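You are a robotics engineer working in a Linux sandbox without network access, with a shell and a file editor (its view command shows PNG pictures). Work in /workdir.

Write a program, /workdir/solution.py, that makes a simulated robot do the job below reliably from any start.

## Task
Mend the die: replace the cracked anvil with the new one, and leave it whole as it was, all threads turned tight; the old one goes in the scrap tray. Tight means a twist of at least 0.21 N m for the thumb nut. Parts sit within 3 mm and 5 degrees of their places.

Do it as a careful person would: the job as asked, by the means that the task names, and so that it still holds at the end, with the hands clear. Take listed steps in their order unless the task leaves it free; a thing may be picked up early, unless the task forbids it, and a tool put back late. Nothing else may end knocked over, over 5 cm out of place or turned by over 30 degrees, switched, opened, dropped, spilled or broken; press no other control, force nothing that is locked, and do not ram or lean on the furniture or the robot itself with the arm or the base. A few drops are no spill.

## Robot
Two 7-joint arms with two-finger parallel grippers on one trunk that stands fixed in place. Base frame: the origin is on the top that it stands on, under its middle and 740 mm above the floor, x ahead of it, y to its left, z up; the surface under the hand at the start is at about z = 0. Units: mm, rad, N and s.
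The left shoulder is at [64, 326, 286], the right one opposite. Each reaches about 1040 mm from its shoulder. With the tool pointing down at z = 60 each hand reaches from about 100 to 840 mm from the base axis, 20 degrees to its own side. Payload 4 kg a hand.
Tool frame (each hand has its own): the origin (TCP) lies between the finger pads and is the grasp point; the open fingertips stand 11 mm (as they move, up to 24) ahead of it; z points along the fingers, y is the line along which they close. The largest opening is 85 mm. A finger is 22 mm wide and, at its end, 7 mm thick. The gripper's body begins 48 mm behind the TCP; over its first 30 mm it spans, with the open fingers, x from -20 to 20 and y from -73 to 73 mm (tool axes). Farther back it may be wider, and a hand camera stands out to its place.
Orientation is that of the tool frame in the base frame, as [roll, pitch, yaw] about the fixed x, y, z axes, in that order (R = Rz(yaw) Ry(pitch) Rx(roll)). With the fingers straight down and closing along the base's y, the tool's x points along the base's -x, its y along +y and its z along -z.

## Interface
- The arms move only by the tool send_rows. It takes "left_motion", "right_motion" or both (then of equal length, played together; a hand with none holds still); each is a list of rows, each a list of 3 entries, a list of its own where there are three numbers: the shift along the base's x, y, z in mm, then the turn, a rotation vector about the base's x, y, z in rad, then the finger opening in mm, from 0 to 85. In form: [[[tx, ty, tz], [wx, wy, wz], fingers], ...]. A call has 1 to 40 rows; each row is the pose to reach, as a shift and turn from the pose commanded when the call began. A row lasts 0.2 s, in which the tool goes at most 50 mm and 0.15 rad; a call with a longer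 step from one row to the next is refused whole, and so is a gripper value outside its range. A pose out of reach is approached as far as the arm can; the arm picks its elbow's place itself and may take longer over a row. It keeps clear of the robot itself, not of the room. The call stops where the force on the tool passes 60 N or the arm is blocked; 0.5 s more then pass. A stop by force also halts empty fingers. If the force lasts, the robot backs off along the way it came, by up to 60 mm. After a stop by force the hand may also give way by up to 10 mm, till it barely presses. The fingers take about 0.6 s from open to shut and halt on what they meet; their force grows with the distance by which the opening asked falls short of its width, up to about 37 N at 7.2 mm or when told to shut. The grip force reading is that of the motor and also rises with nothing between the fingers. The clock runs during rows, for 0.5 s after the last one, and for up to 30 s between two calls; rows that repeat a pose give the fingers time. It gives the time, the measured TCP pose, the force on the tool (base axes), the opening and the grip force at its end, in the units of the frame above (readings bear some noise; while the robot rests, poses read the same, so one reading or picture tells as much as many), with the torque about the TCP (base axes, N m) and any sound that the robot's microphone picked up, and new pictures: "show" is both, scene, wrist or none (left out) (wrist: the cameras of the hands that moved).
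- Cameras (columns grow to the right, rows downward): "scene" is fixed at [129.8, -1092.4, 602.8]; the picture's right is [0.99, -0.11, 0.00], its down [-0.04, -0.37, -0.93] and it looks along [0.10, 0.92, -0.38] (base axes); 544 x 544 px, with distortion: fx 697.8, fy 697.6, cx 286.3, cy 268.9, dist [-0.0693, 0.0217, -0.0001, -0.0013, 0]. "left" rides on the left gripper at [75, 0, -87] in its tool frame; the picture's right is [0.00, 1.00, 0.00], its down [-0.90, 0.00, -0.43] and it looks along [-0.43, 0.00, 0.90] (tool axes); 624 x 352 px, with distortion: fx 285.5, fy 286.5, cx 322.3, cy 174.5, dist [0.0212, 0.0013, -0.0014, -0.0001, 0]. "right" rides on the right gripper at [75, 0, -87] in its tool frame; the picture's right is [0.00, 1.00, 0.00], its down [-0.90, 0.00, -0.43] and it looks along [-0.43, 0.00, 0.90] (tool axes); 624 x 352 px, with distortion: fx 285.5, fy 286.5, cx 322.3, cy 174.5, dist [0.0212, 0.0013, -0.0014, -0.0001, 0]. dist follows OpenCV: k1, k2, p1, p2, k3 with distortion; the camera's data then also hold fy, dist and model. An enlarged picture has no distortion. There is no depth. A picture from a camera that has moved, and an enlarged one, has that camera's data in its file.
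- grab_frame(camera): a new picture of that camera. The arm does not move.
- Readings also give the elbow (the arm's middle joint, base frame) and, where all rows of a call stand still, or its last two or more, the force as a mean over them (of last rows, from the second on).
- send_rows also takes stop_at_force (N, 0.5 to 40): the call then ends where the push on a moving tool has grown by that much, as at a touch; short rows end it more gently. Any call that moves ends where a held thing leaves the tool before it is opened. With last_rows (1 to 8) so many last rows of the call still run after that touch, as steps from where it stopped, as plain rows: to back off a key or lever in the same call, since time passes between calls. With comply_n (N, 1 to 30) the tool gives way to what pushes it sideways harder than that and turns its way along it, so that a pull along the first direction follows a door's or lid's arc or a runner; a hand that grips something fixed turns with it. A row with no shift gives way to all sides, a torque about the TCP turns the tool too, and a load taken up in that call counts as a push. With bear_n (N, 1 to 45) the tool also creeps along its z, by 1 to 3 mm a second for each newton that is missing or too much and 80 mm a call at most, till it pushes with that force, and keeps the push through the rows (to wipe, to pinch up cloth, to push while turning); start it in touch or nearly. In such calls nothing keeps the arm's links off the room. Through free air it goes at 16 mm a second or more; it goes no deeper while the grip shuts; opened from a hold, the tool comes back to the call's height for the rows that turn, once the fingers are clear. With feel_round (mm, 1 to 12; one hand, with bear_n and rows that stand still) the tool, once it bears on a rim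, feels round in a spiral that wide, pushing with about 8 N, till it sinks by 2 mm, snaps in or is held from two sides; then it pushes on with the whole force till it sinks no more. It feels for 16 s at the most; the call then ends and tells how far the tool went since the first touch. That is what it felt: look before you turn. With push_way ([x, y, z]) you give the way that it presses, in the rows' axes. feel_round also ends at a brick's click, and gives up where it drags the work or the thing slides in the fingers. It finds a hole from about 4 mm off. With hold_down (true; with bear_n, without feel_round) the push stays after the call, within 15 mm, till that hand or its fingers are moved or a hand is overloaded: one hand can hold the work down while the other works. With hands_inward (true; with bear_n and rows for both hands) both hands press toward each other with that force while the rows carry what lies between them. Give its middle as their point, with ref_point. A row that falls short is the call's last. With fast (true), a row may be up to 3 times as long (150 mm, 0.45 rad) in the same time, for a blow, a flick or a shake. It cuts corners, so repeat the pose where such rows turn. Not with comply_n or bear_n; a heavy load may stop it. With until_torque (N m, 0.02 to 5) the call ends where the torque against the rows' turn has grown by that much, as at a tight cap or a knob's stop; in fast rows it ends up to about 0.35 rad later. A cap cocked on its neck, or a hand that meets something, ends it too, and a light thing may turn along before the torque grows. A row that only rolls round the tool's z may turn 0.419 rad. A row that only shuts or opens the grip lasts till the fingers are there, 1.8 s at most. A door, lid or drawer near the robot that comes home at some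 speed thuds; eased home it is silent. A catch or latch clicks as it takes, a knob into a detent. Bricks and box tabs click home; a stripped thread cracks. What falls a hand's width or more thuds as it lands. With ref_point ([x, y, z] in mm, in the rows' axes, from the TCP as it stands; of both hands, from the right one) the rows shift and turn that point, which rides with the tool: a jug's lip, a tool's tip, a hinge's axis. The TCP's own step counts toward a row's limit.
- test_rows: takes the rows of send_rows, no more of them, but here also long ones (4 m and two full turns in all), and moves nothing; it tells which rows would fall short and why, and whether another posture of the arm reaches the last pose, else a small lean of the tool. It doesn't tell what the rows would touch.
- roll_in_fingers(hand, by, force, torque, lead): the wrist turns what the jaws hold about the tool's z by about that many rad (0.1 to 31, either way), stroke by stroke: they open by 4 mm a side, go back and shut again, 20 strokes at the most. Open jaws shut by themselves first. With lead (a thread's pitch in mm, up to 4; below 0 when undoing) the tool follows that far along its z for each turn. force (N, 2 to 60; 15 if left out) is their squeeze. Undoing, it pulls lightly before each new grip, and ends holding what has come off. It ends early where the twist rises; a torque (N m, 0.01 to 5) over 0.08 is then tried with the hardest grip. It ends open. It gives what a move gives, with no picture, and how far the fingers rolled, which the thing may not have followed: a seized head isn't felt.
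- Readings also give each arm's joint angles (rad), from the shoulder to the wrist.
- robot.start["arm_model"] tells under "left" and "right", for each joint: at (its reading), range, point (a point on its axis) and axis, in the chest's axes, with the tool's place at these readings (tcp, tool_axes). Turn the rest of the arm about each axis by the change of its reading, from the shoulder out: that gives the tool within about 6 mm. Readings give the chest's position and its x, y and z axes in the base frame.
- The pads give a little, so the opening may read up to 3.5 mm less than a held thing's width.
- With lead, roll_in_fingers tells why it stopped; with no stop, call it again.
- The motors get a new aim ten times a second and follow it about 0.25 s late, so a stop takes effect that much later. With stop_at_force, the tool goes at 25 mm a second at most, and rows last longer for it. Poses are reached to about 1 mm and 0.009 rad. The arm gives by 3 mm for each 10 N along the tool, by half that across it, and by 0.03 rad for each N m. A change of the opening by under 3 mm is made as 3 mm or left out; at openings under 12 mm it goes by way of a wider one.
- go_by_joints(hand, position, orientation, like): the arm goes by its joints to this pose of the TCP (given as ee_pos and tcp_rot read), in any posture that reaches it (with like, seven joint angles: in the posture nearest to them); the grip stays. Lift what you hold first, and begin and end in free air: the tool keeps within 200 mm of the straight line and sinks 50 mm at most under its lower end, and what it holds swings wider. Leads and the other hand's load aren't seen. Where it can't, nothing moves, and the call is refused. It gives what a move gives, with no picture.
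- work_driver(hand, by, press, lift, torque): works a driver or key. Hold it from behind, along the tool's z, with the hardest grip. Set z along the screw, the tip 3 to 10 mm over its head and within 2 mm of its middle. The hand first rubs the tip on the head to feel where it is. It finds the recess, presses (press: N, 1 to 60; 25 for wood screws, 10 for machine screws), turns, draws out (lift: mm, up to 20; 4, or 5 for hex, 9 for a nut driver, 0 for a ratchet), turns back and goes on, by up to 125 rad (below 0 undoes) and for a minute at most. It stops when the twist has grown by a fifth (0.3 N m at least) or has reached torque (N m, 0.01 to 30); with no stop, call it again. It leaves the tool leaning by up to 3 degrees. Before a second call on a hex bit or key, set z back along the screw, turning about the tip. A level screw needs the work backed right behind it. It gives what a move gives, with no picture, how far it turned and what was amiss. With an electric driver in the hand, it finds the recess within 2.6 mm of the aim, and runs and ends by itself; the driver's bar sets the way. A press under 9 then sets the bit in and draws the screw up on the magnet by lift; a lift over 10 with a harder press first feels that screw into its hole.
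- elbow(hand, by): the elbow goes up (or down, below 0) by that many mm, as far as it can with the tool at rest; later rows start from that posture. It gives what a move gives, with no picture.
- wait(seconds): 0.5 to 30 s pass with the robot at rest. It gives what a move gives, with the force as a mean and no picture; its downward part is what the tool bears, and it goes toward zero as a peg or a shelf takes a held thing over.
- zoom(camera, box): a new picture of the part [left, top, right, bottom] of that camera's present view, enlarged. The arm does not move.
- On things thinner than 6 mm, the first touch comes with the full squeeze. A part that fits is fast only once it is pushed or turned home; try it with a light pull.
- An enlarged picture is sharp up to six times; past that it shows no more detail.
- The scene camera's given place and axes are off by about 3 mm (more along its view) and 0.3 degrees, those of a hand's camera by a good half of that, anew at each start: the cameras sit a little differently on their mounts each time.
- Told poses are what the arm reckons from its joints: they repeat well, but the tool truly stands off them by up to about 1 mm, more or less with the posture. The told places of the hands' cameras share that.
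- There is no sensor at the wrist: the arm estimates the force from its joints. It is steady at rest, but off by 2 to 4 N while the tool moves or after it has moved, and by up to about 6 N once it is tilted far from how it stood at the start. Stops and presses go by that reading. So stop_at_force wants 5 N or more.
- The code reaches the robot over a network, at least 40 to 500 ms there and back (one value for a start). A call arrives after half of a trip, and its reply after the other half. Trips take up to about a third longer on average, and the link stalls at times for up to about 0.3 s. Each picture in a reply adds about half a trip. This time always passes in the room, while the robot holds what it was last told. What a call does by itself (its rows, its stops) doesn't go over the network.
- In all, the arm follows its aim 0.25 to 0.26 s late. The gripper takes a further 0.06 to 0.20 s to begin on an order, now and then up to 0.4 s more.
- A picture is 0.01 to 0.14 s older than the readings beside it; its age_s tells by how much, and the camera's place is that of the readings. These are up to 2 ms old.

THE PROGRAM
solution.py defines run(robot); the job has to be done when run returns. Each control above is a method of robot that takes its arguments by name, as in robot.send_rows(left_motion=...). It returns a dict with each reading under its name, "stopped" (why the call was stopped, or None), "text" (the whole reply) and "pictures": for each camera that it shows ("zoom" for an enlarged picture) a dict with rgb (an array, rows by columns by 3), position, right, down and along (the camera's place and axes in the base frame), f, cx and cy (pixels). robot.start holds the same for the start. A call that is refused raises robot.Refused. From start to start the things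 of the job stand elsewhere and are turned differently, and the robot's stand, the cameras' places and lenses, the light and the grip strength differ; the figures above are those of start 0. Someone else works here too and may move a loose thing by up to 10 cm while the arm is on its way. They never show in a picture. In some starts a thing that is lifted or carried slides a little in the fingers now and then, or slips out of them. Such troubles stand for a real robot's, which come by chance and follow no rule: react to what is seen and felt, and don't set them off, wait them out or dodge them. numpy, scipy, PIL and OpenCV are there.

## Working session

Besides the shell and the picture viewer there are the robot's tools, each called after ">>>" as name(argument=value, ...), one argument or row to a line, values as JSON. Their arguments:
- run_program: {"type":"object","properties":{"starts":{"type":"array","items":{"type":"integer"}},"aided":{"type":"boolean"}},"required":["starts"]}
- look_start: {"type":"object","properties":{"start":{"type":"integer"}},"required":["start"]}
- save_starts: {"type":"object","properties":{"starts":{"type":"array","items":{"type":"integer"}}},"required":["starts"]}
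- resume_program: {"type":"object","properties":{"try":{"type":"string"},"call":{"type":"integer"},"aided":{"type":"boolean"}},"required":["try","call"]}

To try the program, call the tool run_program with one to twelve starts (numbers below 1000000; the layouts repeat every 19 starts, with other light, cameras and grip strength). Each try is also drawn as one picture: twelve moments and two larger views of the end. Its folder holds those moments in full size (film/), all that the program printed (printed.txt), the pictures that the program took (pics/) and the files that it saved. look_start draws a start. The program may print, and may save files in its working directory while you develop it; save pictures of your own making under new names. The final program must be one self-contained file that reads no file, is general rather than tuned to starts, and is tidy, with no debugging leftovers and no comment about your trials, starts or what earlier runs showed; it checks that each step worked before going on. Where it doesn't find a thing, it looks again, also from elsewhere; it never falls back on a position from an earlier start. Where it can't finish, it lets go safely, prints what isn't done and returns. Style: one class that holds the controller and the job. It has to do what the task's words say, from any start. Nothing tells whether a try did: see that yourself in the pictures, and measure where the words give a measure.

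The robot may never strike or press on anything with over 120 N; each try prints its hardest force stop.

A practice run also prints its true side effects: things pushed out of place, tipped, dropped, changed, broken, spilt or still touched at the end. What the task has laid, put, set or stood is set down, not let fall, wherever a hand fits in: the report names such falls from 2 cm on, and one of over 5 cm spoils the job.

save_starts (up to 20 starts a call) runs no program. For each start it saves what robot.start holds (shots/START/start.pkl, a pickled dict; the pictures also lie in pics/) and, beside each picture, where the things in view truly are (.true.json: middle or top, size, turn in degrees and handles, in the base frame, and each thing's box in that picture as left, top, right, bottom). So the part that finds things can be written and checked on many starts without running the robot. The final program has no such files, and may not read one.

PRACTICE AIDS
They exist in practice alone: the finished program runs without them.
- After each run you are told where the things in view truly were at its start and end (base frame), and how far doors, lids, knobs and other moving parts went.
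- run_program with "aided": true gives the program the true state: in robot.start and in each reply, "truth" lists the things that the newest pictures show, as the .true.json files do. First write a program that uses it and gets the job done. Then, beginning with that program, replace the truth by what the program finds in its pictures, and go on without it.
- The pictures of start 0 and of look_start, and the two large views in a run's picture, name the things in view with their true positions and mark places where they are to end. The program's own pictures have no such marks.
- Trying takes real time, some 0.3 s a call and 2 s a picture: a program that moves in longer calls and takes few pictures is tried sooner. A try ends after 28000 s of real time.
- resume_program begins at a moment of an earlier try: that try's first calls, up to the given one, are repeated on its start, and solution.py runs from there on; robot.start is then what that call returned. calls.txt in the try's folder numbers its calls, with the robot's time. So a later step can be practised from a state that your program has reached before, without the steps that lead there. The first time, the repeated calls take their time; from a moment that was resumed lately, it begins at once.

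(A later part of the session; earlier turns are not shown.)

View /tmp/a.png

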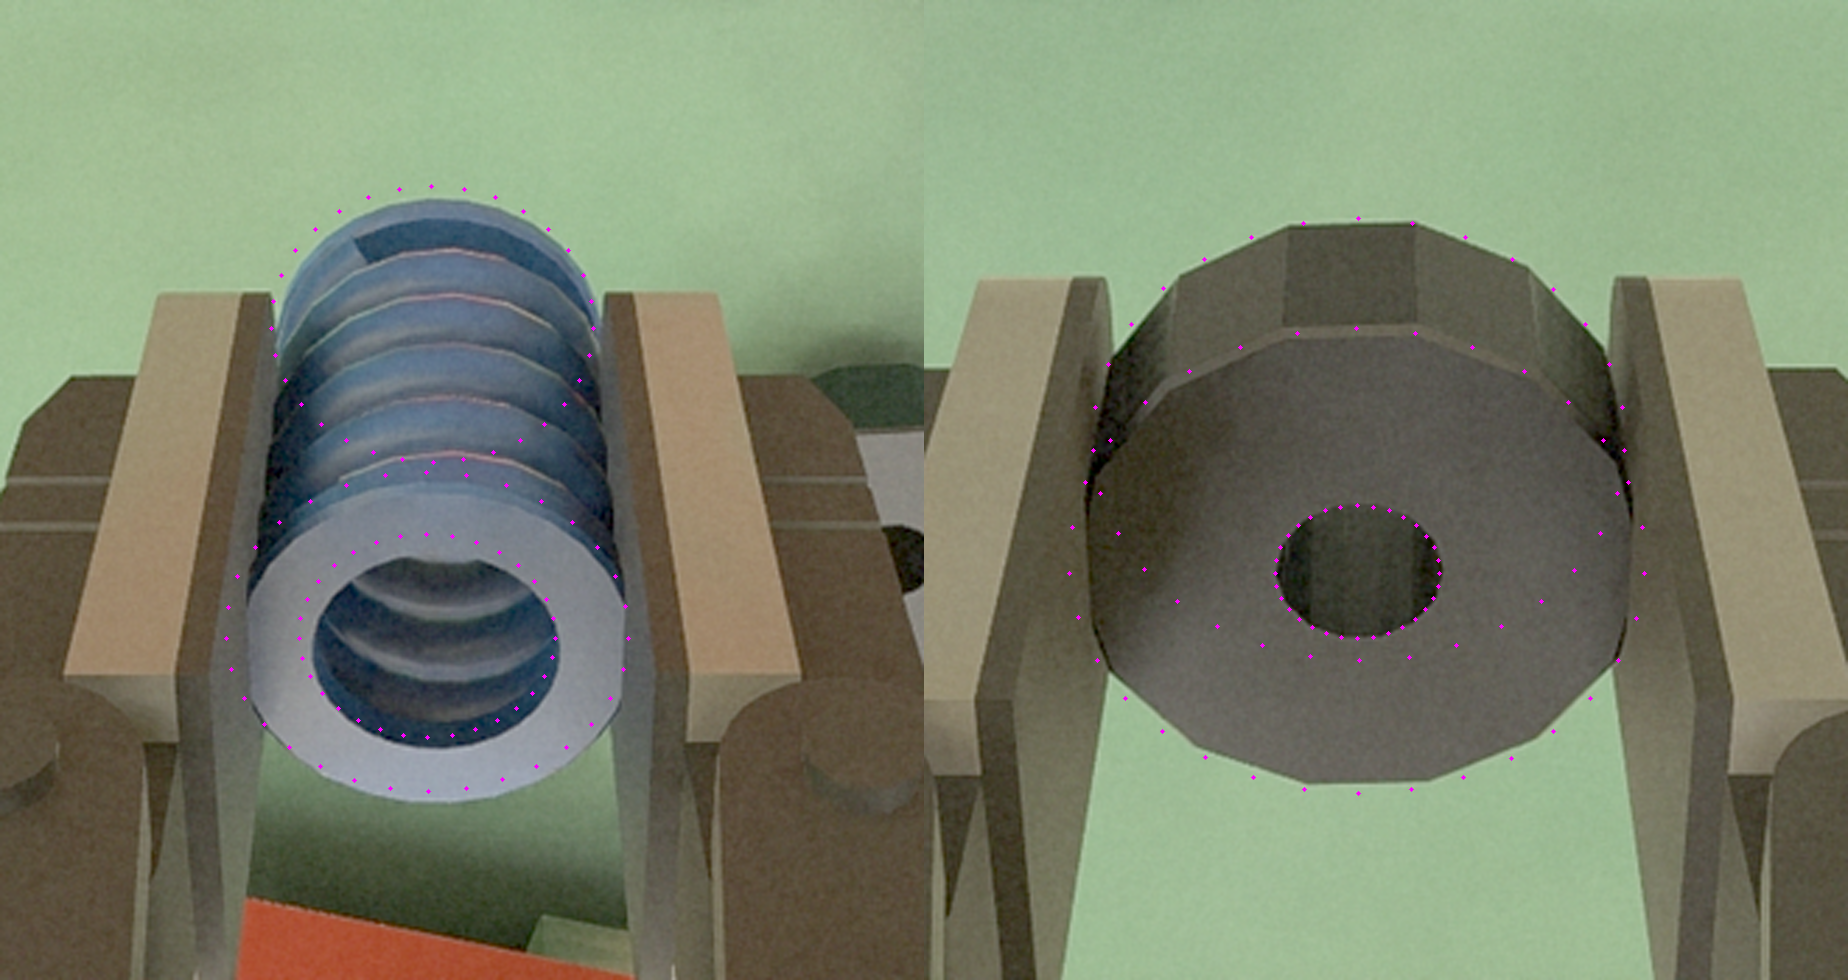

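```bash
cd /workdir && ls && wc -l src/*.py && cat dev/build.sh
```

```text
__pycache__
dev
pics
runs
shots
solution.py
src
start0
  188 src/a_geom.py
  182 src/b_vision.py
   68 src/c_arm.py
  753 src/d_class.py
   66 src/z_dev.py
 1257 total
#!/bin/bash
# build.sh dev|final
cd /workdir/src
if [ "$1" = final ]; then cat a_geom.py b_vision.py c_arm.py d_class.py | grep -v 'self.last_match' > ../solution.py
else cat a_geom.py b_vision.py c_arm.py d_class.py z_dev.py > ../solution.py; fi
python -m py_compile ../solution.py && wc -l ../solution.py
```

```bash
cd /workdir && cat src/a_geom.py src/b_vision.py src/c_arm.py
```

```text
"""Mend the lead-forming die: swap the cracked anvil for the new one and rebuild the die.

Lengths are in mm, angles in rad, forces in N.  A pose is a 4 x 4 matrix in the base frame;
a part's own frame lies in the middle of its underside, with x along its long side.
"""
import itertools
from functools import lru_cache
from types import SimpleNamespace

import cv2
import numpy as np
from scipy.ndimage import maximum_filter1d
from scipy.spatial import ConvexHull
from scipy.spatial.transform import Rotation

PI = np.pi
UP = np.array([0.0, 0.0, 1.0])


# ---------------------------------------------------------------- poses

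def wrap(angle):
    return (angle + PI) % (2 * PI) - PI


def pose_at(x=0.0, y=0.0, z=0.0, yaw=0.0, pitch=0.0, roll=0.0):
    pose = np.eye(4)
    pose[:3, :3] = Rotation.from_euler("xyz", [roll, pitch, yaw]).as_matrix()
    pose[:3, 3] = x, y, z
    return pose


def yaw_of(pose):
    return np.arctan2(pose[1, 0], pose[0, 0])


def pitch_of(pose):
    return -np.arcsin(np.clip(pose[2, 0], -1, 1))


def tilt_of(pose):
    return np.arccos(np.clip(pose[2, 2], -1, 1))


def shifted(pose, offset):
    pose = pose.copy()
    pose[:3, 3] += offset
    return pose


def nudged(pose, step, axes=np.eye(3)):
    """The pose shifted by step[:3] and turned about its own origin by step[3:], in these axes."""
    pose = shifted(pose, axes @ step[:3])
    pose[:3, :3] = Rotation.from_rotvec(axes @ step[3:]).as_matrix() @ pose[:3, :3]
    return pose


def apply(pose, points):
    return np.asarray(points, float) @ pose[:3, :3].T + pose[:3, 3]


def apart(a, b):
    """Level distance between two poses."""
    return float(np.linalg.norm(a[:2, 3] - b[:2, 3]))


# ---------------------------------------------------------------- shapes

def rect(half_x, half_y, x=0.0, y=0.0):
    return np.array([[1, 1], [-1, 1], [-1, -1], [1, -1]]) * [half_x, half_y] + [x, y]


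def ring(radius, x=0.0, y=0.0, corners=32):
    angles = np.arange(corners) * 2 * PI / corners
    return np.c_[x + radius * np.cos(angles), y + radius * np.sin(angles)]


def level(outline, z):
    return np.c_[outline, np.full(len(outline), z)]


def prism(outline, bottom, top):
    return np.r_[level(outline, bottom), level(outline, top)]


def skin(corners, step):
    """Points about a step apart all over the convex hull of the corners."""
    points = []
    for a, b, c in corners[ConvexHull(corners).simplices]:
        n = int(max(np.linalg.norm(b - a), np.linalg.norm(c - a), np.linalg.norm(c - b)) / step) + 1
        i, j = np.tril_indices(n + 1)
        points.append(a + np.outer(i - j, b - a) / n + np.outer(j, c - a) / n)
    points = np.concatenate(points)
    return points[np.unique(np.round(points * 2 / step), axis=0, return_index=True)[1]]


def trace(rim):
    """Points along a closed rim, and the rim's direction at each."""
    points, ways = [], []
    for a, b in zip(rim, np.roll(rim, -1, axis=0)):
        length = np.linalg.norm(b - a)
        n = int(length ** 0.65) if len(rim) == 4 else 1
        points.append(a + np.outer((np.arange(n) + 0.5) / n, b - a))
        ways.append(np.tile((b - a) / length, (n, 1)))
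    return np.concatenate(points), np.concatenate(ways)


def shape(solids, rims=(), colour=None, **facts):
    """A rigid thing as convex solids, with the sharp rims that show on it from above."""
    points, ways = map(np.concatenate, zip(*map(trace, rims))) if rims else (None, None)
    corners = np.concatenate(solids)
    return SimpleNamespace(
        solids=solids, planes=[ConvexHull(solid).equations for solid in solids], colour=colour,
        cloud=np.concatenate([skin(solid, 4.0) for solid in solids]), corners=corners,
        middle=(corners.min(0) + corners.max(0)) / 2, height=corners[:, 2].max(),
        rim_points=points, rim_ways=ways, **facts)


PILLARS = (-62.0, 62.0)
STUD_TOP = 101.0
POCKET_RIM = 24.0
THREAD_PITCH = 1.25
THREAD_LENGTH = 7.5

SHOE = shape(
    [prism(rect(90, 48), 0, POCKET_RIM)]
    + [prism(ring(6, x, corners=12), POCKET_RIM, 80) for x in PILLARS]
    + [prism(ring(4, x, corners=12), 80, STUD_TOP) for x in PILLARS],
    [level(rect(90, 48), POCKET_RIM), level(rect(23.65, 17.65), POCKET_RIM)]
    + [level(ring(3, x, corners=16), STUD_TOP) for x in PILLARS], "steel")
ANVIL_PARTS = ([prism(rect(23, 17), 0, 18), prism(rect(14.5, 10.5), 18, 27)],
               [level(rect(23, 17), 18), level(rect(13.8, 9.8), 27)])
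NEW_ANVIL = shape(*ANVIL_PARTS, "steel", width=34, tips=10.0, round=False)
OLD_ANVIL = shape(*ANVIL_PARTS, "brown", width=34, tips=10.0, round=False)
STRIPPER = shape(
    [prism(rect(78, 25), 0, 6)],
    [level(rect(78, 25), 6), level(rect(16.2, 12.2), 6)] + [level(ring(6.7, x), 6) for x in PILLARS],
    "yellow", width=50, tips=0.7, round=False)
SPRING = shape(
    [prism(ring(11, corners=16), 0, 32)], [level(ring(10.7), 32), level(ring(7), 32)],
    "blue", width=22, tips=12.0, round=True)
PUNCH = shape(
    [prism(rect(78, 25), 16, 30), prism(rect(15, 11), 0, 16)],
    [level(rect(78, 25), 30)] + [level(ring(6.7, x), 30) for x in PILLARS],
    "red", width=50, tips=13.0, round=False)
NUT = shape(
    [prism(ring(15, corners=16), 5, 16), prism(ring(9, corners=16), 0, 5)],
    [level(ring(14.7), 16), level(ring(4.3), 16)], "black", width=29.5, tips=3.2, round=True)
TRAY_FLOOR = 4.0
TRAY = shape(
    [prism(rect(62, 52), 0, TRAY_FLOOR)]
    + [prism(rect(1.5, 53, x=x), 0, 28) for x in (-63.5, 63.5)]
    + [prism(rect(63, 1.5, y=y), 0, 28) for y in (-53.5, 53.5)], colour="red")
LEAFLET = shape(
    [np.r_[level(rect(210, 2, y=-95), 0), level(rect(210, 2, y=46), 265)],
     prism(rect(210, 96), 0, 3),
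     np.r_[level(rect(130, 95), 0), level(rect(130, 2, y=10), 205)]], colour="paper")

SHOULDERS = {"left": np.array([60.0, 330.0, 286.0]), "right": np.array([60.0, -330.0, 286.0])}
SIDES = {"left": -1, "right": 1}
CAMERA_IN_TOOL = pose_at(75, 0, -87, 0, -0.445) @ pose_at(yaw=PI / 2)
UPPER_ARM, FOREARM, WRIST_TO_TCP = 420.8, 314.4, 309.5
ROBOT_BODY = shape(
    [prism(ring(44, corners=12), 0, 105), prism(rect(90, 28, x=-25), 95, 130),
     np.r_[level(ring(18, corners=8), 120), level(ring(18, x=-150, corners=8), 620)]]
    + [prism(ring(50, *at[:2], corners=12), 0, 340) for at in SHOULDERS.values()])


def fingertips(gap):
    """How far the fingertips stand ahead of the TCP at this opening."""
    return np.sqrt(57.15 ** 2 - (gap / 2 - 6.2) ** 2) - 33.15


@lru_cache(maxsize=None)
def hand_shape(gap):
    """The fingers (first four solids), the gripper's body and what rides on it, in the tool frame."""
    tip, pad = fingertips(gap), gap / 2
    solids = []
    for side in (-1, 1):
        def slab(half_x, inner, outer, z):
            return level(rect(half_x, (outer - inner) / 2, y=side * (outer + inner) / 2), z)
        solids += [np.r_[slab(11, pad, pad + 7, tip), slab(11, pad, pad + 12, tip - 38)],
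                   np.r_[slab(13, pad + 2, pad + 14, tip - 36), slab(19, pad + 1, pad + 27, tip - 53),
                         slab(20, 8, max(pad + 31, 62), -78)]]
    solids += [prism(rect(20, 40), -78, -48), prism(ring(46, corners=12), -WRIST_TO_TCP - 45, -78),
               prism(rect(28, 22, x=64), -108, -72), prism(rect(12, 25, x=-50), -112, -68),
               prism(rect(30, 48, x=55), -175, -135)]
    return SimpleNamespace(solids=solids, cloud=np.concatenate([skin(solid, 10.0) for solid in solids]))


# ---------------------------------------------------------------- pictures

def project(view, points, camera=None):
    camera = view.camera if camera is None else camera
    seen = (points - camera[:3, 3]) @ camera[:3, :3]
    return view.centre + view.f * seen[..., :2] / np.maximum(seen[..., 2:], 1.0)


def unproject(view, pixel, z):
    ray = view.camera[:3, :3] @ np.r_[(np.asarray(pixel) - view.centre) / view.f, 1.0]
    return view.camera[:3, 3] + ray * (z - view.camera[2, 3]) / min(ray[2], -1e-3)


def pixels_per_mm(view, point):
    return view.f / max((point - view.camera[:3, 3]) @ view.camera[:3, 2], 30.0)


def sample(image, places, outside=0):
    """The image's values nearest to these (column, row) places."""
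    col, row = np.moveaxis(np.rint(places).astype(int), -1, 0)
    height, width = image.shape[:2]
    values = image[row.clip(0, height - 1), col.clip(0, width - 1)]
    values[(col < 0) | (col >= width) | (row < 0) | (row >= height)] = outside
    return values


def grown(mask, by):
    disc = cv2.getStructuringElement(cv2.MORPH_ELLIPSE, (2 * int(by) + 1,) * 2)
    return cv2.dilate(mask.astype(np.uint8), disc) > 0


def opened(mask):
    return cv2.morphologyEx(mask.astype(np.uint8), cv2.MORPH_OPEN, np.ones((3, 3), np.uint8)) > 0


def silhouette(view, solids, pose):
    mask = np.zeros(view.rgb.shape[:2], np.uint8)
    for solid in solids:
        pixels = project(view, apply(pose, solid)).clip(-20000, 20000)
        cv2.fillConvexPoly(mask, cv2.convexHull(np.int32(pixels * 8)), 1, shift=3)
    return mask.view(bool)


def colour_masks(rgb):
    """Sorts the pixels by hue, and the greys by their brightness against the green bench."""
    red, green, blue = np.moveaxis(cv2.GaussianBlur(rgb.astype(np.float32), (0, 0), 0.8) + 2, -1, 0)
    bench = (red < 0.87 * green) & (blue < 0.9 * green)
    shade = np.maximum(red, green) / (np.median(green[bench]) if bench.any() else 100.0)
    grey = ~bench & (red < 1.3 * green) & (blue < 1.12 * green)
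    over_bench = np.zeros(bench.shape, np.uint8)
    if opened(bench).any():
        cv2.fillConvexPoly(over_bench, cv2.convexHull(cv2.findNonZero(opened(bench).view(np.uint8))), 1)
    return {"bench": bench, "floor": over_bench == 0, "paper": ~bench,
            "red": (red > 2.3 * green) & (shade > 0.6),
            "yellow": (red > 1.15 * green) & (red < 1.9 * green) & (blue < 0.4 * green) & (shade > 0.8),
            "brown": (red > 1.25 * green) & (red < 2.4 * green) & (shade < 1.4),
            "blue": (blue > 1.12 * green) & (blue > 1.3 * red),
            "black": grey & (shade < 0.72), "steel": grey & (shade >= 0.72)}


def climb(score, start, steps, rounds=4):
    """Pattern search for the highest score, halving the steps each round."""
    best, value = np.array(start, float), score(start)
    for size in 0.5 ** np.arange(rounds):
        for _ in range(25):
            trials = [best + sign * size * step for step in np.diag(steps) if step.any() for sign in (-1, 1)]
            values = [score(trial) for trial in trials]
            if max(values) <= value:
                break
            best, value = trials[int(np.argmax(values))], max(values)
    return best


def match_silhouette(views, hidden, form, attitude):
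    """Where the shape, resting in this attitude, covers blobs of its colour: (fit, pose) pairs."""
    size = np.ptp(form.corners, axis=0).max()
    height = apply(attitude, form.middle)[2]
    wanted = [view.colours[form.colour] & ~mask for view, mask in zip(views, hidden)]

    def placed(at):
        return pose_at(at[0], at[1], 0, at[2]) @ attitude

    def gain(at):
        total = 0
        for view, want, mask in zip(views, wanted, hidden):
            inside = silhouette(view, form.solids, placed(at))
            total += 2 * np.count_nonzero(inside & want) - np.count_nonzero(inside & ~mask)
        return total

    def fit(pose):
        hits, misses, shown = 0, 1, 0.0
        for view, want, mask in zip(views, wanted, hidden):
            inside = silhouette(view, form.solids, pose)
            around = grown(inside, min(25, 2 + 0.2 * np.sqrt(inside.sum())))
            hits += np.count_nonzero(inside & want)
            misses += np.count_nonzero(around & ~mask & (inside ^ want))
            whole = cv2.contourArea(cv2.convexHull(np.float32(project(view, apply(pose, form.corners)))))
            shown += np.count_nonzero(inside & ~mask) / max(whole, 1.0)
        return hits / (hits + misses) * min(1.0, shown / (0.35 * min(len(views), 4)))

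    found = []
    for view, want in zip(views, wanted):
        _, _, stats, middles = cv2.connectedComponentsWithStats(opened(want).view(np.uint8))
        for area, middle in zip(stats[1:, cv2.CC_STAT_AREA], middles[1:]):
            x, y, _ = unproject(view, middle, height)
            starts = [(x, y, yaw) for yaw in np.arange(12) * PI / 6]
            expected = max(silhouette(view, form.solids, placed(start)).sum() for start in starts[:4:3])
            known = any(np.hypot(*(pose[:2, 3] - (x, y))) < size / 5 for _, pose in found)
            if 0.15 * expected < area < 3 * expected and not known:
                start = np.array(max(starts, key=gain))
                for turn in np.arange(4) * PI / 2:
                    pose = placed(climb(gain, start + (0, 0, turn), [size / 8, size / 8, 0.2], rounds=5))
                    found.append((fit(pose), pose))
    return found


def blocked(points, eye, form, pose):
    """Which points a shape in this pose hides from the eye."""
    inverse = np.linalg.inv(pose)
    start, end = apply(inverse, points), apply(inverse, eye)
    hidden = np.zeros(len(points), bool)
    for planes in form.planes:
        near = start @ planes[:, :3].T + planes[:, 3] + 0.05
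        far = planes[:, :3] @ end + planes[:, 3] + 0.05
        cross = near / np.where(near == far, 1e-9, near - far)
        enter = np.where(near > 0, np.where(far > 0, 2.0, cross), 0.0).max(1)
        leave = np.where(far > 0, cross, 1.0).min(1)
        hidden |= enter < leave
    return hidden


def edge_offsets(view, pixels, normals, reach):
    """Along each normal, the offset of the likeliest edge within reach, and whether there is one."""
    steps = np.arange(-reach - 2, reach + 2.01, 0.5)
    along = normals[:, ::-1] * [-1, 1]
    profile = np.mean([
        cv2.remap(view.fine, np.float32((pixels + k * along)[:, None] + steps[:, None] * normals[:, None]),
                  None, cv2.INTER_LINEAR, borderMode=cv2.BORDER_REPLICATE) for k in (-1.5, 0, 1.5)], axis=0)
    slope = np.linalg.norm(profile[:, 4:] - profile[:, :-4], axis=2) / 2
    steps = steps[3:-3]
    before, here, after = slope[:, :-2], slope[:, 1:-1], slope[:, 2:]
    peak = (here >= before) & (here >= after) & (here > 3.0)
    merit = np.sqrt(here) * np.exp(-(steps / reach) ** 2) * peak
    best = np.arange(len(pixels)), merit.argmax(1)
    curve = np.minimum(before[best] - 2 * here[best] + after[best], -1e-6)
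    return steps[best[1]] + (0.25 * (before[best] - after[best]) / curve).clip(-0.25, 0.25), peak[best]


def match_edges(views, rims, frame, spread, start):
    """Fits a rigid body's rims to the edges in the views.

    rims holds, for each view, the points and directions that show in it.  The twelve unknowns are
    the body's shift and turn in the given frame, then the camera's in its own axes; spread gives
    the likely size of each, or 0 to fix it.  Returns them and the share of points on an edge.
    """
    def image(view, points, state):
        motion = nudged(frame, state[:6], frame[:3, :3]) @ np.linalg.inv(frame)
        return project(view, apply(motion, points), nudged(view.camera, state[6:], view.camera[:3, :3]))

    state, free = np.array(start, float), np.flatnonzero(spread)
    prior = 1 / np.asarray(spread, float)[free] ** 2
    widest = max(4.0, 3.0 * pixels_per_mm(views[0], frame[:3, 3]))
    for reach in np.geomspace(widest, 2.5, 5):
        slopes, offsets = [], []
        for view, (points, ways) in zip(views, rims):
            pixels = image(view, points, state)
            normals = (image(view, points + 0.1 * ways, state) - pixels)[:, ::-1] * [-1, 1]
            normals /= np.linalg.norm(normals, axis=1, keepdims=True)
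            offset, found = edge_offsets(view, pixels, normals, reach)
            moves = [image(view, points, state + 1e-4 * np.eye(12)[k]) - pixels for k in free]
            slopes.append((np.array(moves) * normals).sum(2).T[found] / 1e-4)
            offsets.append(offset[found])
        slopes, offsets = np.concatenate(slopes), np.concatenate(offsets)
        change = np.zeros(len(free))
        for _ in range(8):
            weights = 0.5 / (1 + ((offsets - slopes @ change) / (reach / 4)) ** 2)
            change = np.linalg.solve((slopes.T * weights) @ slopes + np.diag(prior),
                                     (slopes.T * weights) @ offsets - prior * state[free])
        state[free] += change
    return state, np.sum(np.abs(offsets - slopes @ change) < 1.0) / sum(len(points) for points, _ in rims)


# ---------------------------------------------------------------- arms and the map of the bench

TWIST_LIMIT = 2.7
STROKE_LIMIT = 2.6
CELL = 4.0
MAP_CORNER = np.array([-400.0, -1000.0])
MAP_PLACES = np.stack(np.meshgrid(np.arange(450), np.arange(500)), axis=-1) * CELL + MAP_CORNER


def cells(points):
    return (points[..., :2] - MAP_CORNER) / CELL


def polar(hand, tool):
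    """Bearing and distance of a tool pose from the shoulder, its twist from the bearing, and its lean."""
    x, y = tool[:2, 3] - SHOULDERS[hand][:2]
    bearing = np.arctan2(y, x)
    return np.array([bearing, np.hypot(x, y), wrap(yaw_of(tool) - bearing), pitch_of(tool)])


def from_polar(hand, bearing, distance, twist, lean, z=0.0):
    x, y = SHOULDERS[hand][:2] + distance * np.array([np.cos(bearing), np.sin(bearing)])
    return pose_at(x, y, z, bearing + twist, lean, PI)


def effort(hand, tool):
    """How awkward a tool pose is for the arm; infinite where it is out of reach."""
    span = tool[:3, 3] - WRIST_TO_TCP * tool[:3, 2] - SHOULDERS[hand]
    stretch = np.linalg.norm(span)
    bearing, _, twist, lean = polar(hand, tool)
    if not 262 < stretch < 726 or abs(twist) > TWIST_LIMIT + 0.1 or abs(bearing) > 2.6:
        return np.inf
    at_wrist = np.arccos((FOREARM ** 2 + stretch ** 2 - UPPER_ARM ** 2) / (2 * FOREARM * stretch))
    slope = np.arcsin(span[2] / stretch) - at_wrist
    forearm = np.r_[np.cos(slope) * span[:2] / np.linalg.norm(span[:2]), np.sin(slope)]
    if forearm @ tool[:3, 2] < np.cos(2.0):
        return np.inf
    return (max(0, stretch - 620) + max(0, 340 - stretch)) / 50 + 5 * abs(lean) + 0.1 * abs(twist)


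def taut(heights):
    """The heights of a string pulled tight over these."""
    held = []
    for k, height in enumerate(heights):
        while len(held) > 1 and ((heights[held[-1]] - heights[held[-2]]) * (k - held[-2])
                                 <= (height - heights[held[-2]]) * (held[-1] - held[-2])):
            held.pop()
        held.append(k)
    return np.interp(range(len(heights)), held, heights[held])


def between(a, b):
    """The shift and turn, in base axes, that lead from one pose to another."""
    return np.r_[b[:3, 3] - a[:3, 3], Rotation.from_matrix(b[:3, :3] @ a[:3, :3].T).as_rotvec()]


def as_rows(start, poses, opening):
    """Rows for the robot that lead through the poses, with the turn carried on past half a circle."""
    rows, last = [], np.zeros(3)
    for pose in poses:
        step = between(start, pose)
        turn = step[3:]
        other_way = turn * (1 - 2 * PI / max(np.linalg.norm(turn), 1e-9))
        last = min(turn, other_way, key=lambda way: np.linalg.norm(way - last)) if last @ last > 4 else turn
        rows.append([step[:3].tolist(), last.tolist(), float(opening)])
    return rows
```

```bash
cd /workdir && sed -n 1,390p src/d_class.py
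```

```text
def thing(name, form, seat=None):
    """Something on the bench; seat is where it belongs in the frame of the die's shoe."""
    return SimpleNamespace(name=name, shape=form, pose=None, seat=seat, on_die=False, undisturbed=False)


class DieMender:
    """Drives the arms, keeps track of the things on the bench and does the job."""

    def __init__(self, robot):
        self.robot = robot
        self.reading = robot.start
        self.hand = "right"
        self.aims = {hand: self.tool(hand) for hand in SIDES}
        self.openings = dict.fromkeys(SIDES, 85)
        self.mount_errors = {}
        self.held = self.grip = None
        self.free = np.zeros(MAP_PLACES.shape[:2], bool)
        self.clutter = np.zeros(MAP_PLACES.shape[:2], np.float32)

        self.body = thing("robot", ROBOT_BODY)
        self.body.pose = np.eye(4)
        self.shoe = thing("die", SHOE)
        self.tray = thing("scrap tray", TRAY)
        self.leaflet = thing("leaflet", LEAFLET)
        self.old_anvil = thing("cracked anvil", OLD_ANVIL, pose_at(z=16))
        self.new_anvil = thing("new anvil", NEW_ANVIL, pose_at(z=16))
        self.stripper = thing("stripper plate", STRIPPER, pose_at(z=34))
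        self.punch = thing("punch plate", PUNCH, pose_at(z=56))
        self.springs = [thing(f"spring {k}", SPRING, pose_at(x, z=40)) for k, x in enumerate(PILLARS, 1)]
        self.nuts = [thing(f"thumb nut {k}", NUT, pose_at(x, z=86)) for k, x in enumerate(PILLARS, 1)]
        self.stack = [self.stripper, *self.springs, self.punch, *self.nuts]
        for part in (self.old_anvil, *self.stack):
            part.on_die = part.undisturbed = True
        self.things = [self.body, self.shoe, self.tray, self.leaflet, self.old_anvil, self.new_anvil, *self.stack]

    # ------------------------------------------------------------ controller

    @property
    def aim(self):
        """The pose last commanded to the working hand."""
        return self.aims[self.hand]

    @property
    def gap(self):
        return self.reading[f"{self.hand}_finger_gap"]

    def tool(self, hand=None):
        """The measured pose of a hand."""
        hand = hand or self.hand
        return pose_at(*self.reading[f"{hand}_ee_pos"], *self.reading[f"{hand}_tcp_rot"][::-1])

    def command(self, control, ends_at=None, **arguments):
        """Runs a control of the robot and returns why it stopped early, if it did."""
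        self.reading = getattr(self.robot, control)(**arguments)
        stopped = self.reading["stopped"]
        self.aims[self.hand] = self.tool() if stopped or ends_at is None else ends_at
        if self.held:
            self.held.pose = self.tool() @ self.grip
            if self.gap < self.held.shape.width - 8:
                part, self.held = self.held, None
                part.last_seen, part.pose = part.pose[:3, 3], None
                raise RuntimeError(f"the {part.name} slipped out of the fingers")
        return stopped

    def follow(self, waypoints, pace=35.0, **options):
        """Moves through the waypoints by at most pace mm a row; returns why it stopped, if it did."""
        poses = [self.aim]
        for waypoint in waypoints:
            start, step = poses[-1], between(poses[-1], waypoint)
            count = int(max(np.linalg.norm(step[:3]) / pace, np.linalg.norm(step[3:]) / 0.125)) + 1
            poses += [nudged(start, step * k / count) for k in range(1, count + 1)]
        for first in range(1, len(poses), 40):
            batch = poses[first:first + 40]
            rows = as_rows(self.aim, batch, self.openings[self.hand])
            stopped = self.command("send_rows", batch[-1], **{f"{self.hand}_motion": rows}, **options)
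            if stopped:
                return stopped
        return None

    def slide(self, height, limit, pace=5.0):
        """Goes straight up or down by this much, stopping where the push grows by limit."""
        return self.follow([shifted(self.aim, height * UP)], pace, stop_at_force=limit)

    def set_fingers(self, opening):
        self.openings[self.hand] = opening
        self.follow([self.aim])

    def creep_to(self, goal):
        """Comes down onto the goal in short steps, each making up for the error of the last."""
        bias = np.zeros(6)
        for height in (10, 7, 4.5, 2, 0):
            wanted = shifted(goal, height * UP)
            self.follow([nudged(wanted, bias)], pace=12)
            bias += between(self.tool(), wanted).clip(-1.5, 1.5)

    def twist(self):
        """The tool's twist from the arm's bearing, on the side of the circle where the wrist is wound."""
        joint = SIDES[self.hand] * self.reading[f"{self.hand}_joint angles"][6]
        return joint + wrap(polar(self.hand, self.aim)[2] - joint)

    def roll_to(self, twist, lead=0.0):
        """Rolls the upright tool to this twist, following a thread of this pitch; returns the angle."""
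        angle = twist - self.twist()
        step = np.r_[lead * angle / (2 * PI) * UP, -angle * self.aim[:3, 2]]
        count = int(abs(angle) / 0.4) + 1
        rows = [[(step[:3] * k / count).tolist(), (step[3:] * k / count).tolist(), self.openings[self.hand]]
                for k in range(1, count + 1)]
        stopped = self.command("send_rows", nudged(self.aim, step), **{f"{self.hand}_motion": rows})
        if stopped:
            raise RuntimeError(f"the wrist was stopped: {stopped}")
        return angle

    # ------------------------------------------------------------ getting about

    def placed_things(self, ignore=()):
        return [item for item in self.things
                if item.pose is not None and item is not self.held and item not in ignore]

    def die_things(self):
        return [self.shoe] + [item for item in self.things if item.on_die]

    def relief(self, margin, ignore=()):
        """Map of how high things stand, each widened by the margin."""
        heights = self.clutter.copy()
        for item in self.placed_things(ignore):
            points = apply(item.pose, item.shape.cloud)
            col, row = np.rint(cells(points)).astype(int).clip(0, np.array(heights.shape[::-1]) - 1).T
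            np.maximum.at(heights, (row, col), points[:, 2].astype(np.float32))
        return cv2.dilate(heights, cv2.getStructuringElement(cv2.MORPH_ELLIPSE, (2 * round(margin / CELL) + 1,) * 2))

    def hand_cloud(self, opening=None):
        """Points all over the working hand and what it holds, in the tool frame."""
        cloud = hand_shape(round(self.gap if opening is None else opening)).cloud
        return np.r_[cloud, apply(self.grip, self.held.shape.cloud)] if self.held else cloud

    @staticmethod
    def headroom(tool, cloud, relief):
        points = apply(tool, cloud)
        return np.min(points[:, 2] - sample(relief, cells(points)))

    def route(self, goal, bulge, cloud, relief):
        """Poses that swing round the shoulder to the goal, lifted over what stands in the way."""
        start, end = polar(self.hand, self.aim), polar(self.hand, goal)
        start[2] = self.twist()
        change = end - start
        count = int(max((apart(self.aim, goal) + 2 * abs(bulge)) / 25,
                        np.hypot(change[0] + change[2], change[3]) / 0.11)) + 1
        track = np.linspace(start, end, count + 1)
        track[:, 1] += bulge * np.sin(np.linspace(0, PI, count + 1))
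        poses = [from_polar(self.hand, *point) for point in track]
        lowest = maximum_filter1d([-self.headroom(pose, cloud, relief) for pose in poses], 3)
        lowest[[0, -1]] = np.maximum(lowest[[0, -1]], [self.aim[2, 3], goal[2, 3]])
        return [shifted(pose, height * UP) for pose, height in zip(poses, taut(lowest))]

    def travel(self, goal, opening=None):
        """Goes through free air to the goal, or as low over it as is clear; tells if there was a way."""
        if opening is not None and not self.held:
            self.openings[self.hand] = opening
        cloud = np.r_[self.hand_cloud(), self.hand_cloud(opening)]
        relief = np.maximum(self.relief(12) + 10, 35)
        routes = []
        for bulge in (0, -60, 60, -130, 130, -220, 220) if apart(self.aim, goal) > 60 else (0,):
            poses = self.route(goal, bulge, cloud, relief)
            if all(effort(self.hand, pose) < np.inf for pose in poses[2:] + poses[-1:]):
                routes.append((max(pose[2, 3] for pose in poses) + abs(bulge) / 2, poses))
        for _, poses in sorted(routes, key=lambda entry: entry[0]):
            rows = as_rows(self.aim, poses[:-1:max(3, len(poses) // 12)] + poses[-1:], self.openings[self.hand])
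            if "fall short" not in self.robot.test_rows(**{f"{self.hand}_motion": rows})["text"]:
                stopped = self.follow(poses + poses[-1:])
                if stopped:
                    raise RuntimeError(f"the arm was stopped on its way: {stopped}")
                return True
        return False

    def go_over(self, goal, height, opening=None):
        if not self.travel(shifted(goal, height * UP), opening):
            raise RuntimeError("no clear way for the arm")

    def withdraw(self):
        """Takes the working hand up and out to its own side."""
        for distance in (390, 330, 450):
            if self.travel(from_polar(self.hand, -0.5 * SIDES[self.hand], distance, 0, 0, 440), 85):
                return
        raise RuntimeError("no clear way for the arm")

    def use(self, hand):
        """Makes this the working hand, with the other one out of its way."""
        if hand != self.hand:
            self.withdraw()
            self.hand = hand
        if hand not in self.mount_errors:
            self.calibrate()

    # ------------------------------------------------------------ looking

    @staticmethod
    def as_view(picture):
        camera = np.eye(4)
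        camera[:3] = np.array([picture[key] for key in ("right", "down", "along", "position")]).T
        return SimpleNamespace(rgb=picture["rgb"], camera=camera, f=picture["f"],
                               centre=np.array([picture["cx"], picture["cy"]]))

    def look(self, item=None):
        """A picture from the working hand, enlarged on the item if one is given."""
        lens = self.as_view(self.robot.start["pictures"][self.hand])
        frame = np.array(lens.rgb.shape[1::-1])
        low, high = np.zeros(2), frame
        if item:
            pixels = project(lens, apply(item.pose, item.shape.corners), self.tool() @ CAMERA_IN_TOOL)
            low, high = (pixels.min(0) - 25).clip(0, frame), (pixels.max(0) + 25).clip(0, frame)
            size = frame * np.clip(max((high - low) / frame), 0.33, 1.0)
            low = ((low + high - size) / 2).clip(0, frame - size)
            high = low + size
        box = [int(value) for value in (*low, *high)]
        view = self.as_view(self.robot.zoom(camera=self.hand, box=box)["pictures"]["zoom"])
        view.camera = nudged(view.camera, self.mount_errors.get(self.hand, np.zeros(6)), view.camera[:3, :3])
        view.fine = view.rgb.astype(np.float32)
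        view.colours = colour_masks(view.rgb)
        border = 1.8 * pixels_per_mm(view, self.tool()[:3, 3])
        view.fingers = grown(silhouette(view, hand_shape(round(self.gap)).solids[:4], self.tool()), border)
        view.covered = view.fingers.copy()
        if self.held:
            view.covered |= grown(silhouette(view, self.held.shape.solids, self.held.pose), border)
        return view

    def peer(self, point, distance, twist, lean=0.0, aside=0.0):
        """Points the camera at a place from about this distance, twist and lean; tells if it could."""
        bearing = polar(self.hand, pose_at(*point, roll=PI))[0]
        cloud, relief = self.hand_cloud(), np.maximum(self.relief(12) + 10, 35)
        options = []
        for turn, tip, farther, side, ahead in itertools.product(
                (0, -0.4, 0.4, -0.9, 0.9, -1.6, 1.6), (0, -0.25, 0.25, -0.55, 0.55), (0, -25, 50),
                {aside, -aside}, (0, -40, 40)):
            target = apply(CAMERA_IN_TOOL, [side, ahead, distance + farther])
            tool = pose_at(*point, bearing + twist + turn, lean + tip, PI) @ pose_at(*-target)
            cost = effort(self.hand, tool) / 4 + abs(turn) + 4 * abs(tip) + abs(farther) / 40 + abs(ahead) / 60
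            if cost < np.inf:
                options.append((cost, tool))
        options.sort(key=lambda option: option[0])
        clear = (tool for _, tool in options if self.headroom(tool, cloud, relief) > -15)
        return any(self.travel(tool) for tool in itertools.islice(clear, 8))

    def hidden_in(self, view, ignore=()):
        """The pixels that show the hand or known things."""
        known = np.zeros_like(view.covered)
        for item in self.placed_things(ignore):
            known |= silhouette(view, item.shape.solids, item.pose)
        return view.covered | grown(known, 3)

    def spot(self, form, views, near, attitudes=(np.eye(4),), ignore=()):
        """The pose in which a shape best explains a patch of its colour in the views, or None."""
        hidden = [self.hidden_in(view, ignore) | view.colours["floor"] for view in views]
        found = [(fit - np.linalg.norm(pose[:2, 3] - near[:2]) / 2500, pose) for attitude in attitudes
                 for fit, pose in match_silhouette(views, hidden, form, attitude) if fit > 0.45]
        return max(found, key=lambda entry: entry[0])[1] if found else None

    def measure(self, views, items, spread, axes=np.eye(3)):
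        """Corrects the pose of the items, as one body, from their edges; tells if they matched.

        spread is the likely error along and about the axes, and may go on with that of the camera.
        """
        points = np.concatenate([apply(item.pose, item.shape.rim_points) for item in items])
        ways = np.concatenate([item.shape.rim_ways @ item.pose[:3, :3].T for item in items])
        frame = pose_at(*points.mean(0))
        frame[:3, :3] = axes
        spread = np.pad(np.array(spread, float), (0, 12 - len(spread)))

        def motion(state):
            return nudged(frame, state[:6], axes) @ np.linalg.inv(frame)

        def attempt(state):
            moved, rims = apply(motion(state), points), []
            for view in views:
                mask = view.fingers if items[0] is self.held else view.covered
                shows = ~sample(np.pad(mask[4:-4, 4:-4], 4, constant_values=True), project(view, moved), True)
                for item in self.placed_things(items):
                    shows &= ~blocked(moved, view.camera[:3, 3], item.shape, item.pose)
                for item in items:
                    shows &= ~blocked(moved, view.camera[:3, 3], item.shape, motion(state) @ item.pose)
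                rims.append((points[shows], ways[shows]))
            if min(len(rim) for rim, _ in rims) < 20:
                return state, 0.0
            return match_edges(views, rims, frame, spread, state)

        stride = np.r_[np.full(3, 5.0), np.full(3, 7 / np.linalg.norm(points - points.mean(0), axis=1).max())]
        counts = np.floor(2 * spread[:6] / stride).astype(int)
        starts = sorted(itertools.product(*(range(-n, n + 1) for n in counts)), key=np.linalg.norm)
        state, match = np.zeros(12), 0.0
        for start in starts[:80]:
            state, match = max((state, match), attempt(np.r_[start * stride, np.zeros(6)]), key=lambda r: r[1])
            if match > 0.85:
                break
        state, match = attempt(state)
        self.last_match = match, state
        if match < 0.55:
            return False
        for item in self.die_things() if items[0] is self.shoe else items:
            item.pose = motion(state) @ item.pose
        if spread[6:].any():
            self.mount_errors[self.hand] = state[6:]
        return True

    def measure_die(self, views, spread=(3, 3, 0.3, 0, 0, 0.02)):
        return self.measure(views, [self.shoe] + [item for item in self.things if item.undisturbed], spread)

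    def measure_grip(self):
        """Finds how the held part sits between the fingers."""
        part = self.held
        if not self.measure([self.look(part)], [part], (4, 0.4, 4, 0, 0.12, 0), self.tool()[:3, :3]):
            raise RuntimeError(f"the {part.name} can't be made out between the fingers")
        self.grip = np.linalg.inv(self.tool()) @ part.pose

    def place_die(self, pose):
        self.shoe.pose = pose
        for part in self.die_things()[1:]:
            part.pose = pose @ part.seat

    def calibrate(self):
        """Finds how the camera sits on the working hand from views of the die from all sides."""
        views = []
        for twist in np.array([2.3, 0.8, -0.8, -2.3]) * (1 if self.twist() > 0 else -1):
            if self.peer(apply(self.shoe.pose, [0, 0, 55]), 220, twist):
                views.append(self.look(self.shoe))
                if not self.measure_die(views[-1:], (6, 6, 1.5, 0, 0, 0.04)):
                    self.search(self.shoe)
                    raise RuntimeError("the die was not where it had been")
        if len(views) < 2 or not self.measure_die(views, (3, 3, 0.6, 0, 0, 0.02, 2, 2, 2, 0.004, 0.004, 0.004)):
            raise RuntimeError("the views of the die don't agree")

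    def map_bench(self, views):
        """Notes where the bench is bare, and how high the unknown things on it may stand."""
        def seen(height, masks):
            places = level(MAP_PLACES.reshape(-1, 2), height)
            return np.any([sample(mask, project(view, places)) for view, mask in zip(views, masks)],
                          axis=0).reshape(self.free.shape)

        other = [opened(~view.colours["bench"] & ~self.hidden_in(view)) for view in views]
        green = [view.colours["bench"] & ~view.covered for view in views]
        bare = seen(0, green)
        taken = seen(0, other) & ~bare
        self.free = (self.free | bare) & ~taken
        if len(views) > 1:
            self.clutter[:] = 0
            taken = opened(taken & ~seen(0, [view.colours["floor"] & mask for view, mask in zip(views, other)]))
            for height in (20, 50, 100):
                self.clutter[taken] = height
                taken &= ~seen(height, green)

    def overview(self):
        """Pictures of the whole bench from both hands, held high."""
        views = []
        for self.hand in SIDES:
            self.follow([shifted(self.aim, max(0, 420 - self.aim[2, 3]) * UP)])
        for self.hand in sorted(SIDES, key=lambda hand: SIDES[hand] * self.tool(hand)[1, 3]):
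            side = SIDES[self.hand]
            tool = pose_at(450, -300 * side, 460, -side * PI / 2, 0, PI)
            bearing, _, twist, _ = polar(self.hand, tool)
            self.command("go_by_joints", hand=self.hand, position=tool[:3, 3].tolist(),
                         orientation=[PI, 0, -side * PI / 2],
                         like=[side * bearing, 0.3, 0, 1.3, 0, 1.6, side * twist])
        for self.hand in SIDES:
            for shift in (250, -250):
                views.append(self.look())
                self.follow([shifted(self.aim, [0, shift * SIDES[self.hand], 0])])
        return views

    def survey(self):
        """Finds the tray, the die, the leaflet and the new anvil, and maps the bench."""
        views = self.overview()
        middle = np.array([400.0, 0.0])
        self.tray.pose = self.spot(TRAY, views, middle)
        plate = self.spot(PUNCH, views, middle, [self.punch.seat])
        if plate is None:
            raise RuntimeError("the die is not to be seen")
        self.place_die(plate @ np.linalg.inv(self.punch.seat))
        self.leaflet.pose = self.spot(LEAFLET, views, middle)
        self.new_anvil.pose = self.spot(NEW_ANVIL, views, plate[:2, 3])
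        self.map_bench(views)
        first = min(SIDES, key=lambda hand: sum(
            min(effort(hand, self.grasp_pose(nut, polar(hand, nut.pose)[0])), 9) for nut in self.nuts))
        self.hand, = set(SIDES) - {first}
        self.withdraw()
        self.hand = first

    def search(self, item):
        """Looks for a thing that is not where it was, in a widening round."""
        near = item.pose[:3, 3] if item.pose is not None else getattr(item, "last_seen", self.shoe.pose[:3, 3])
        views = []
```

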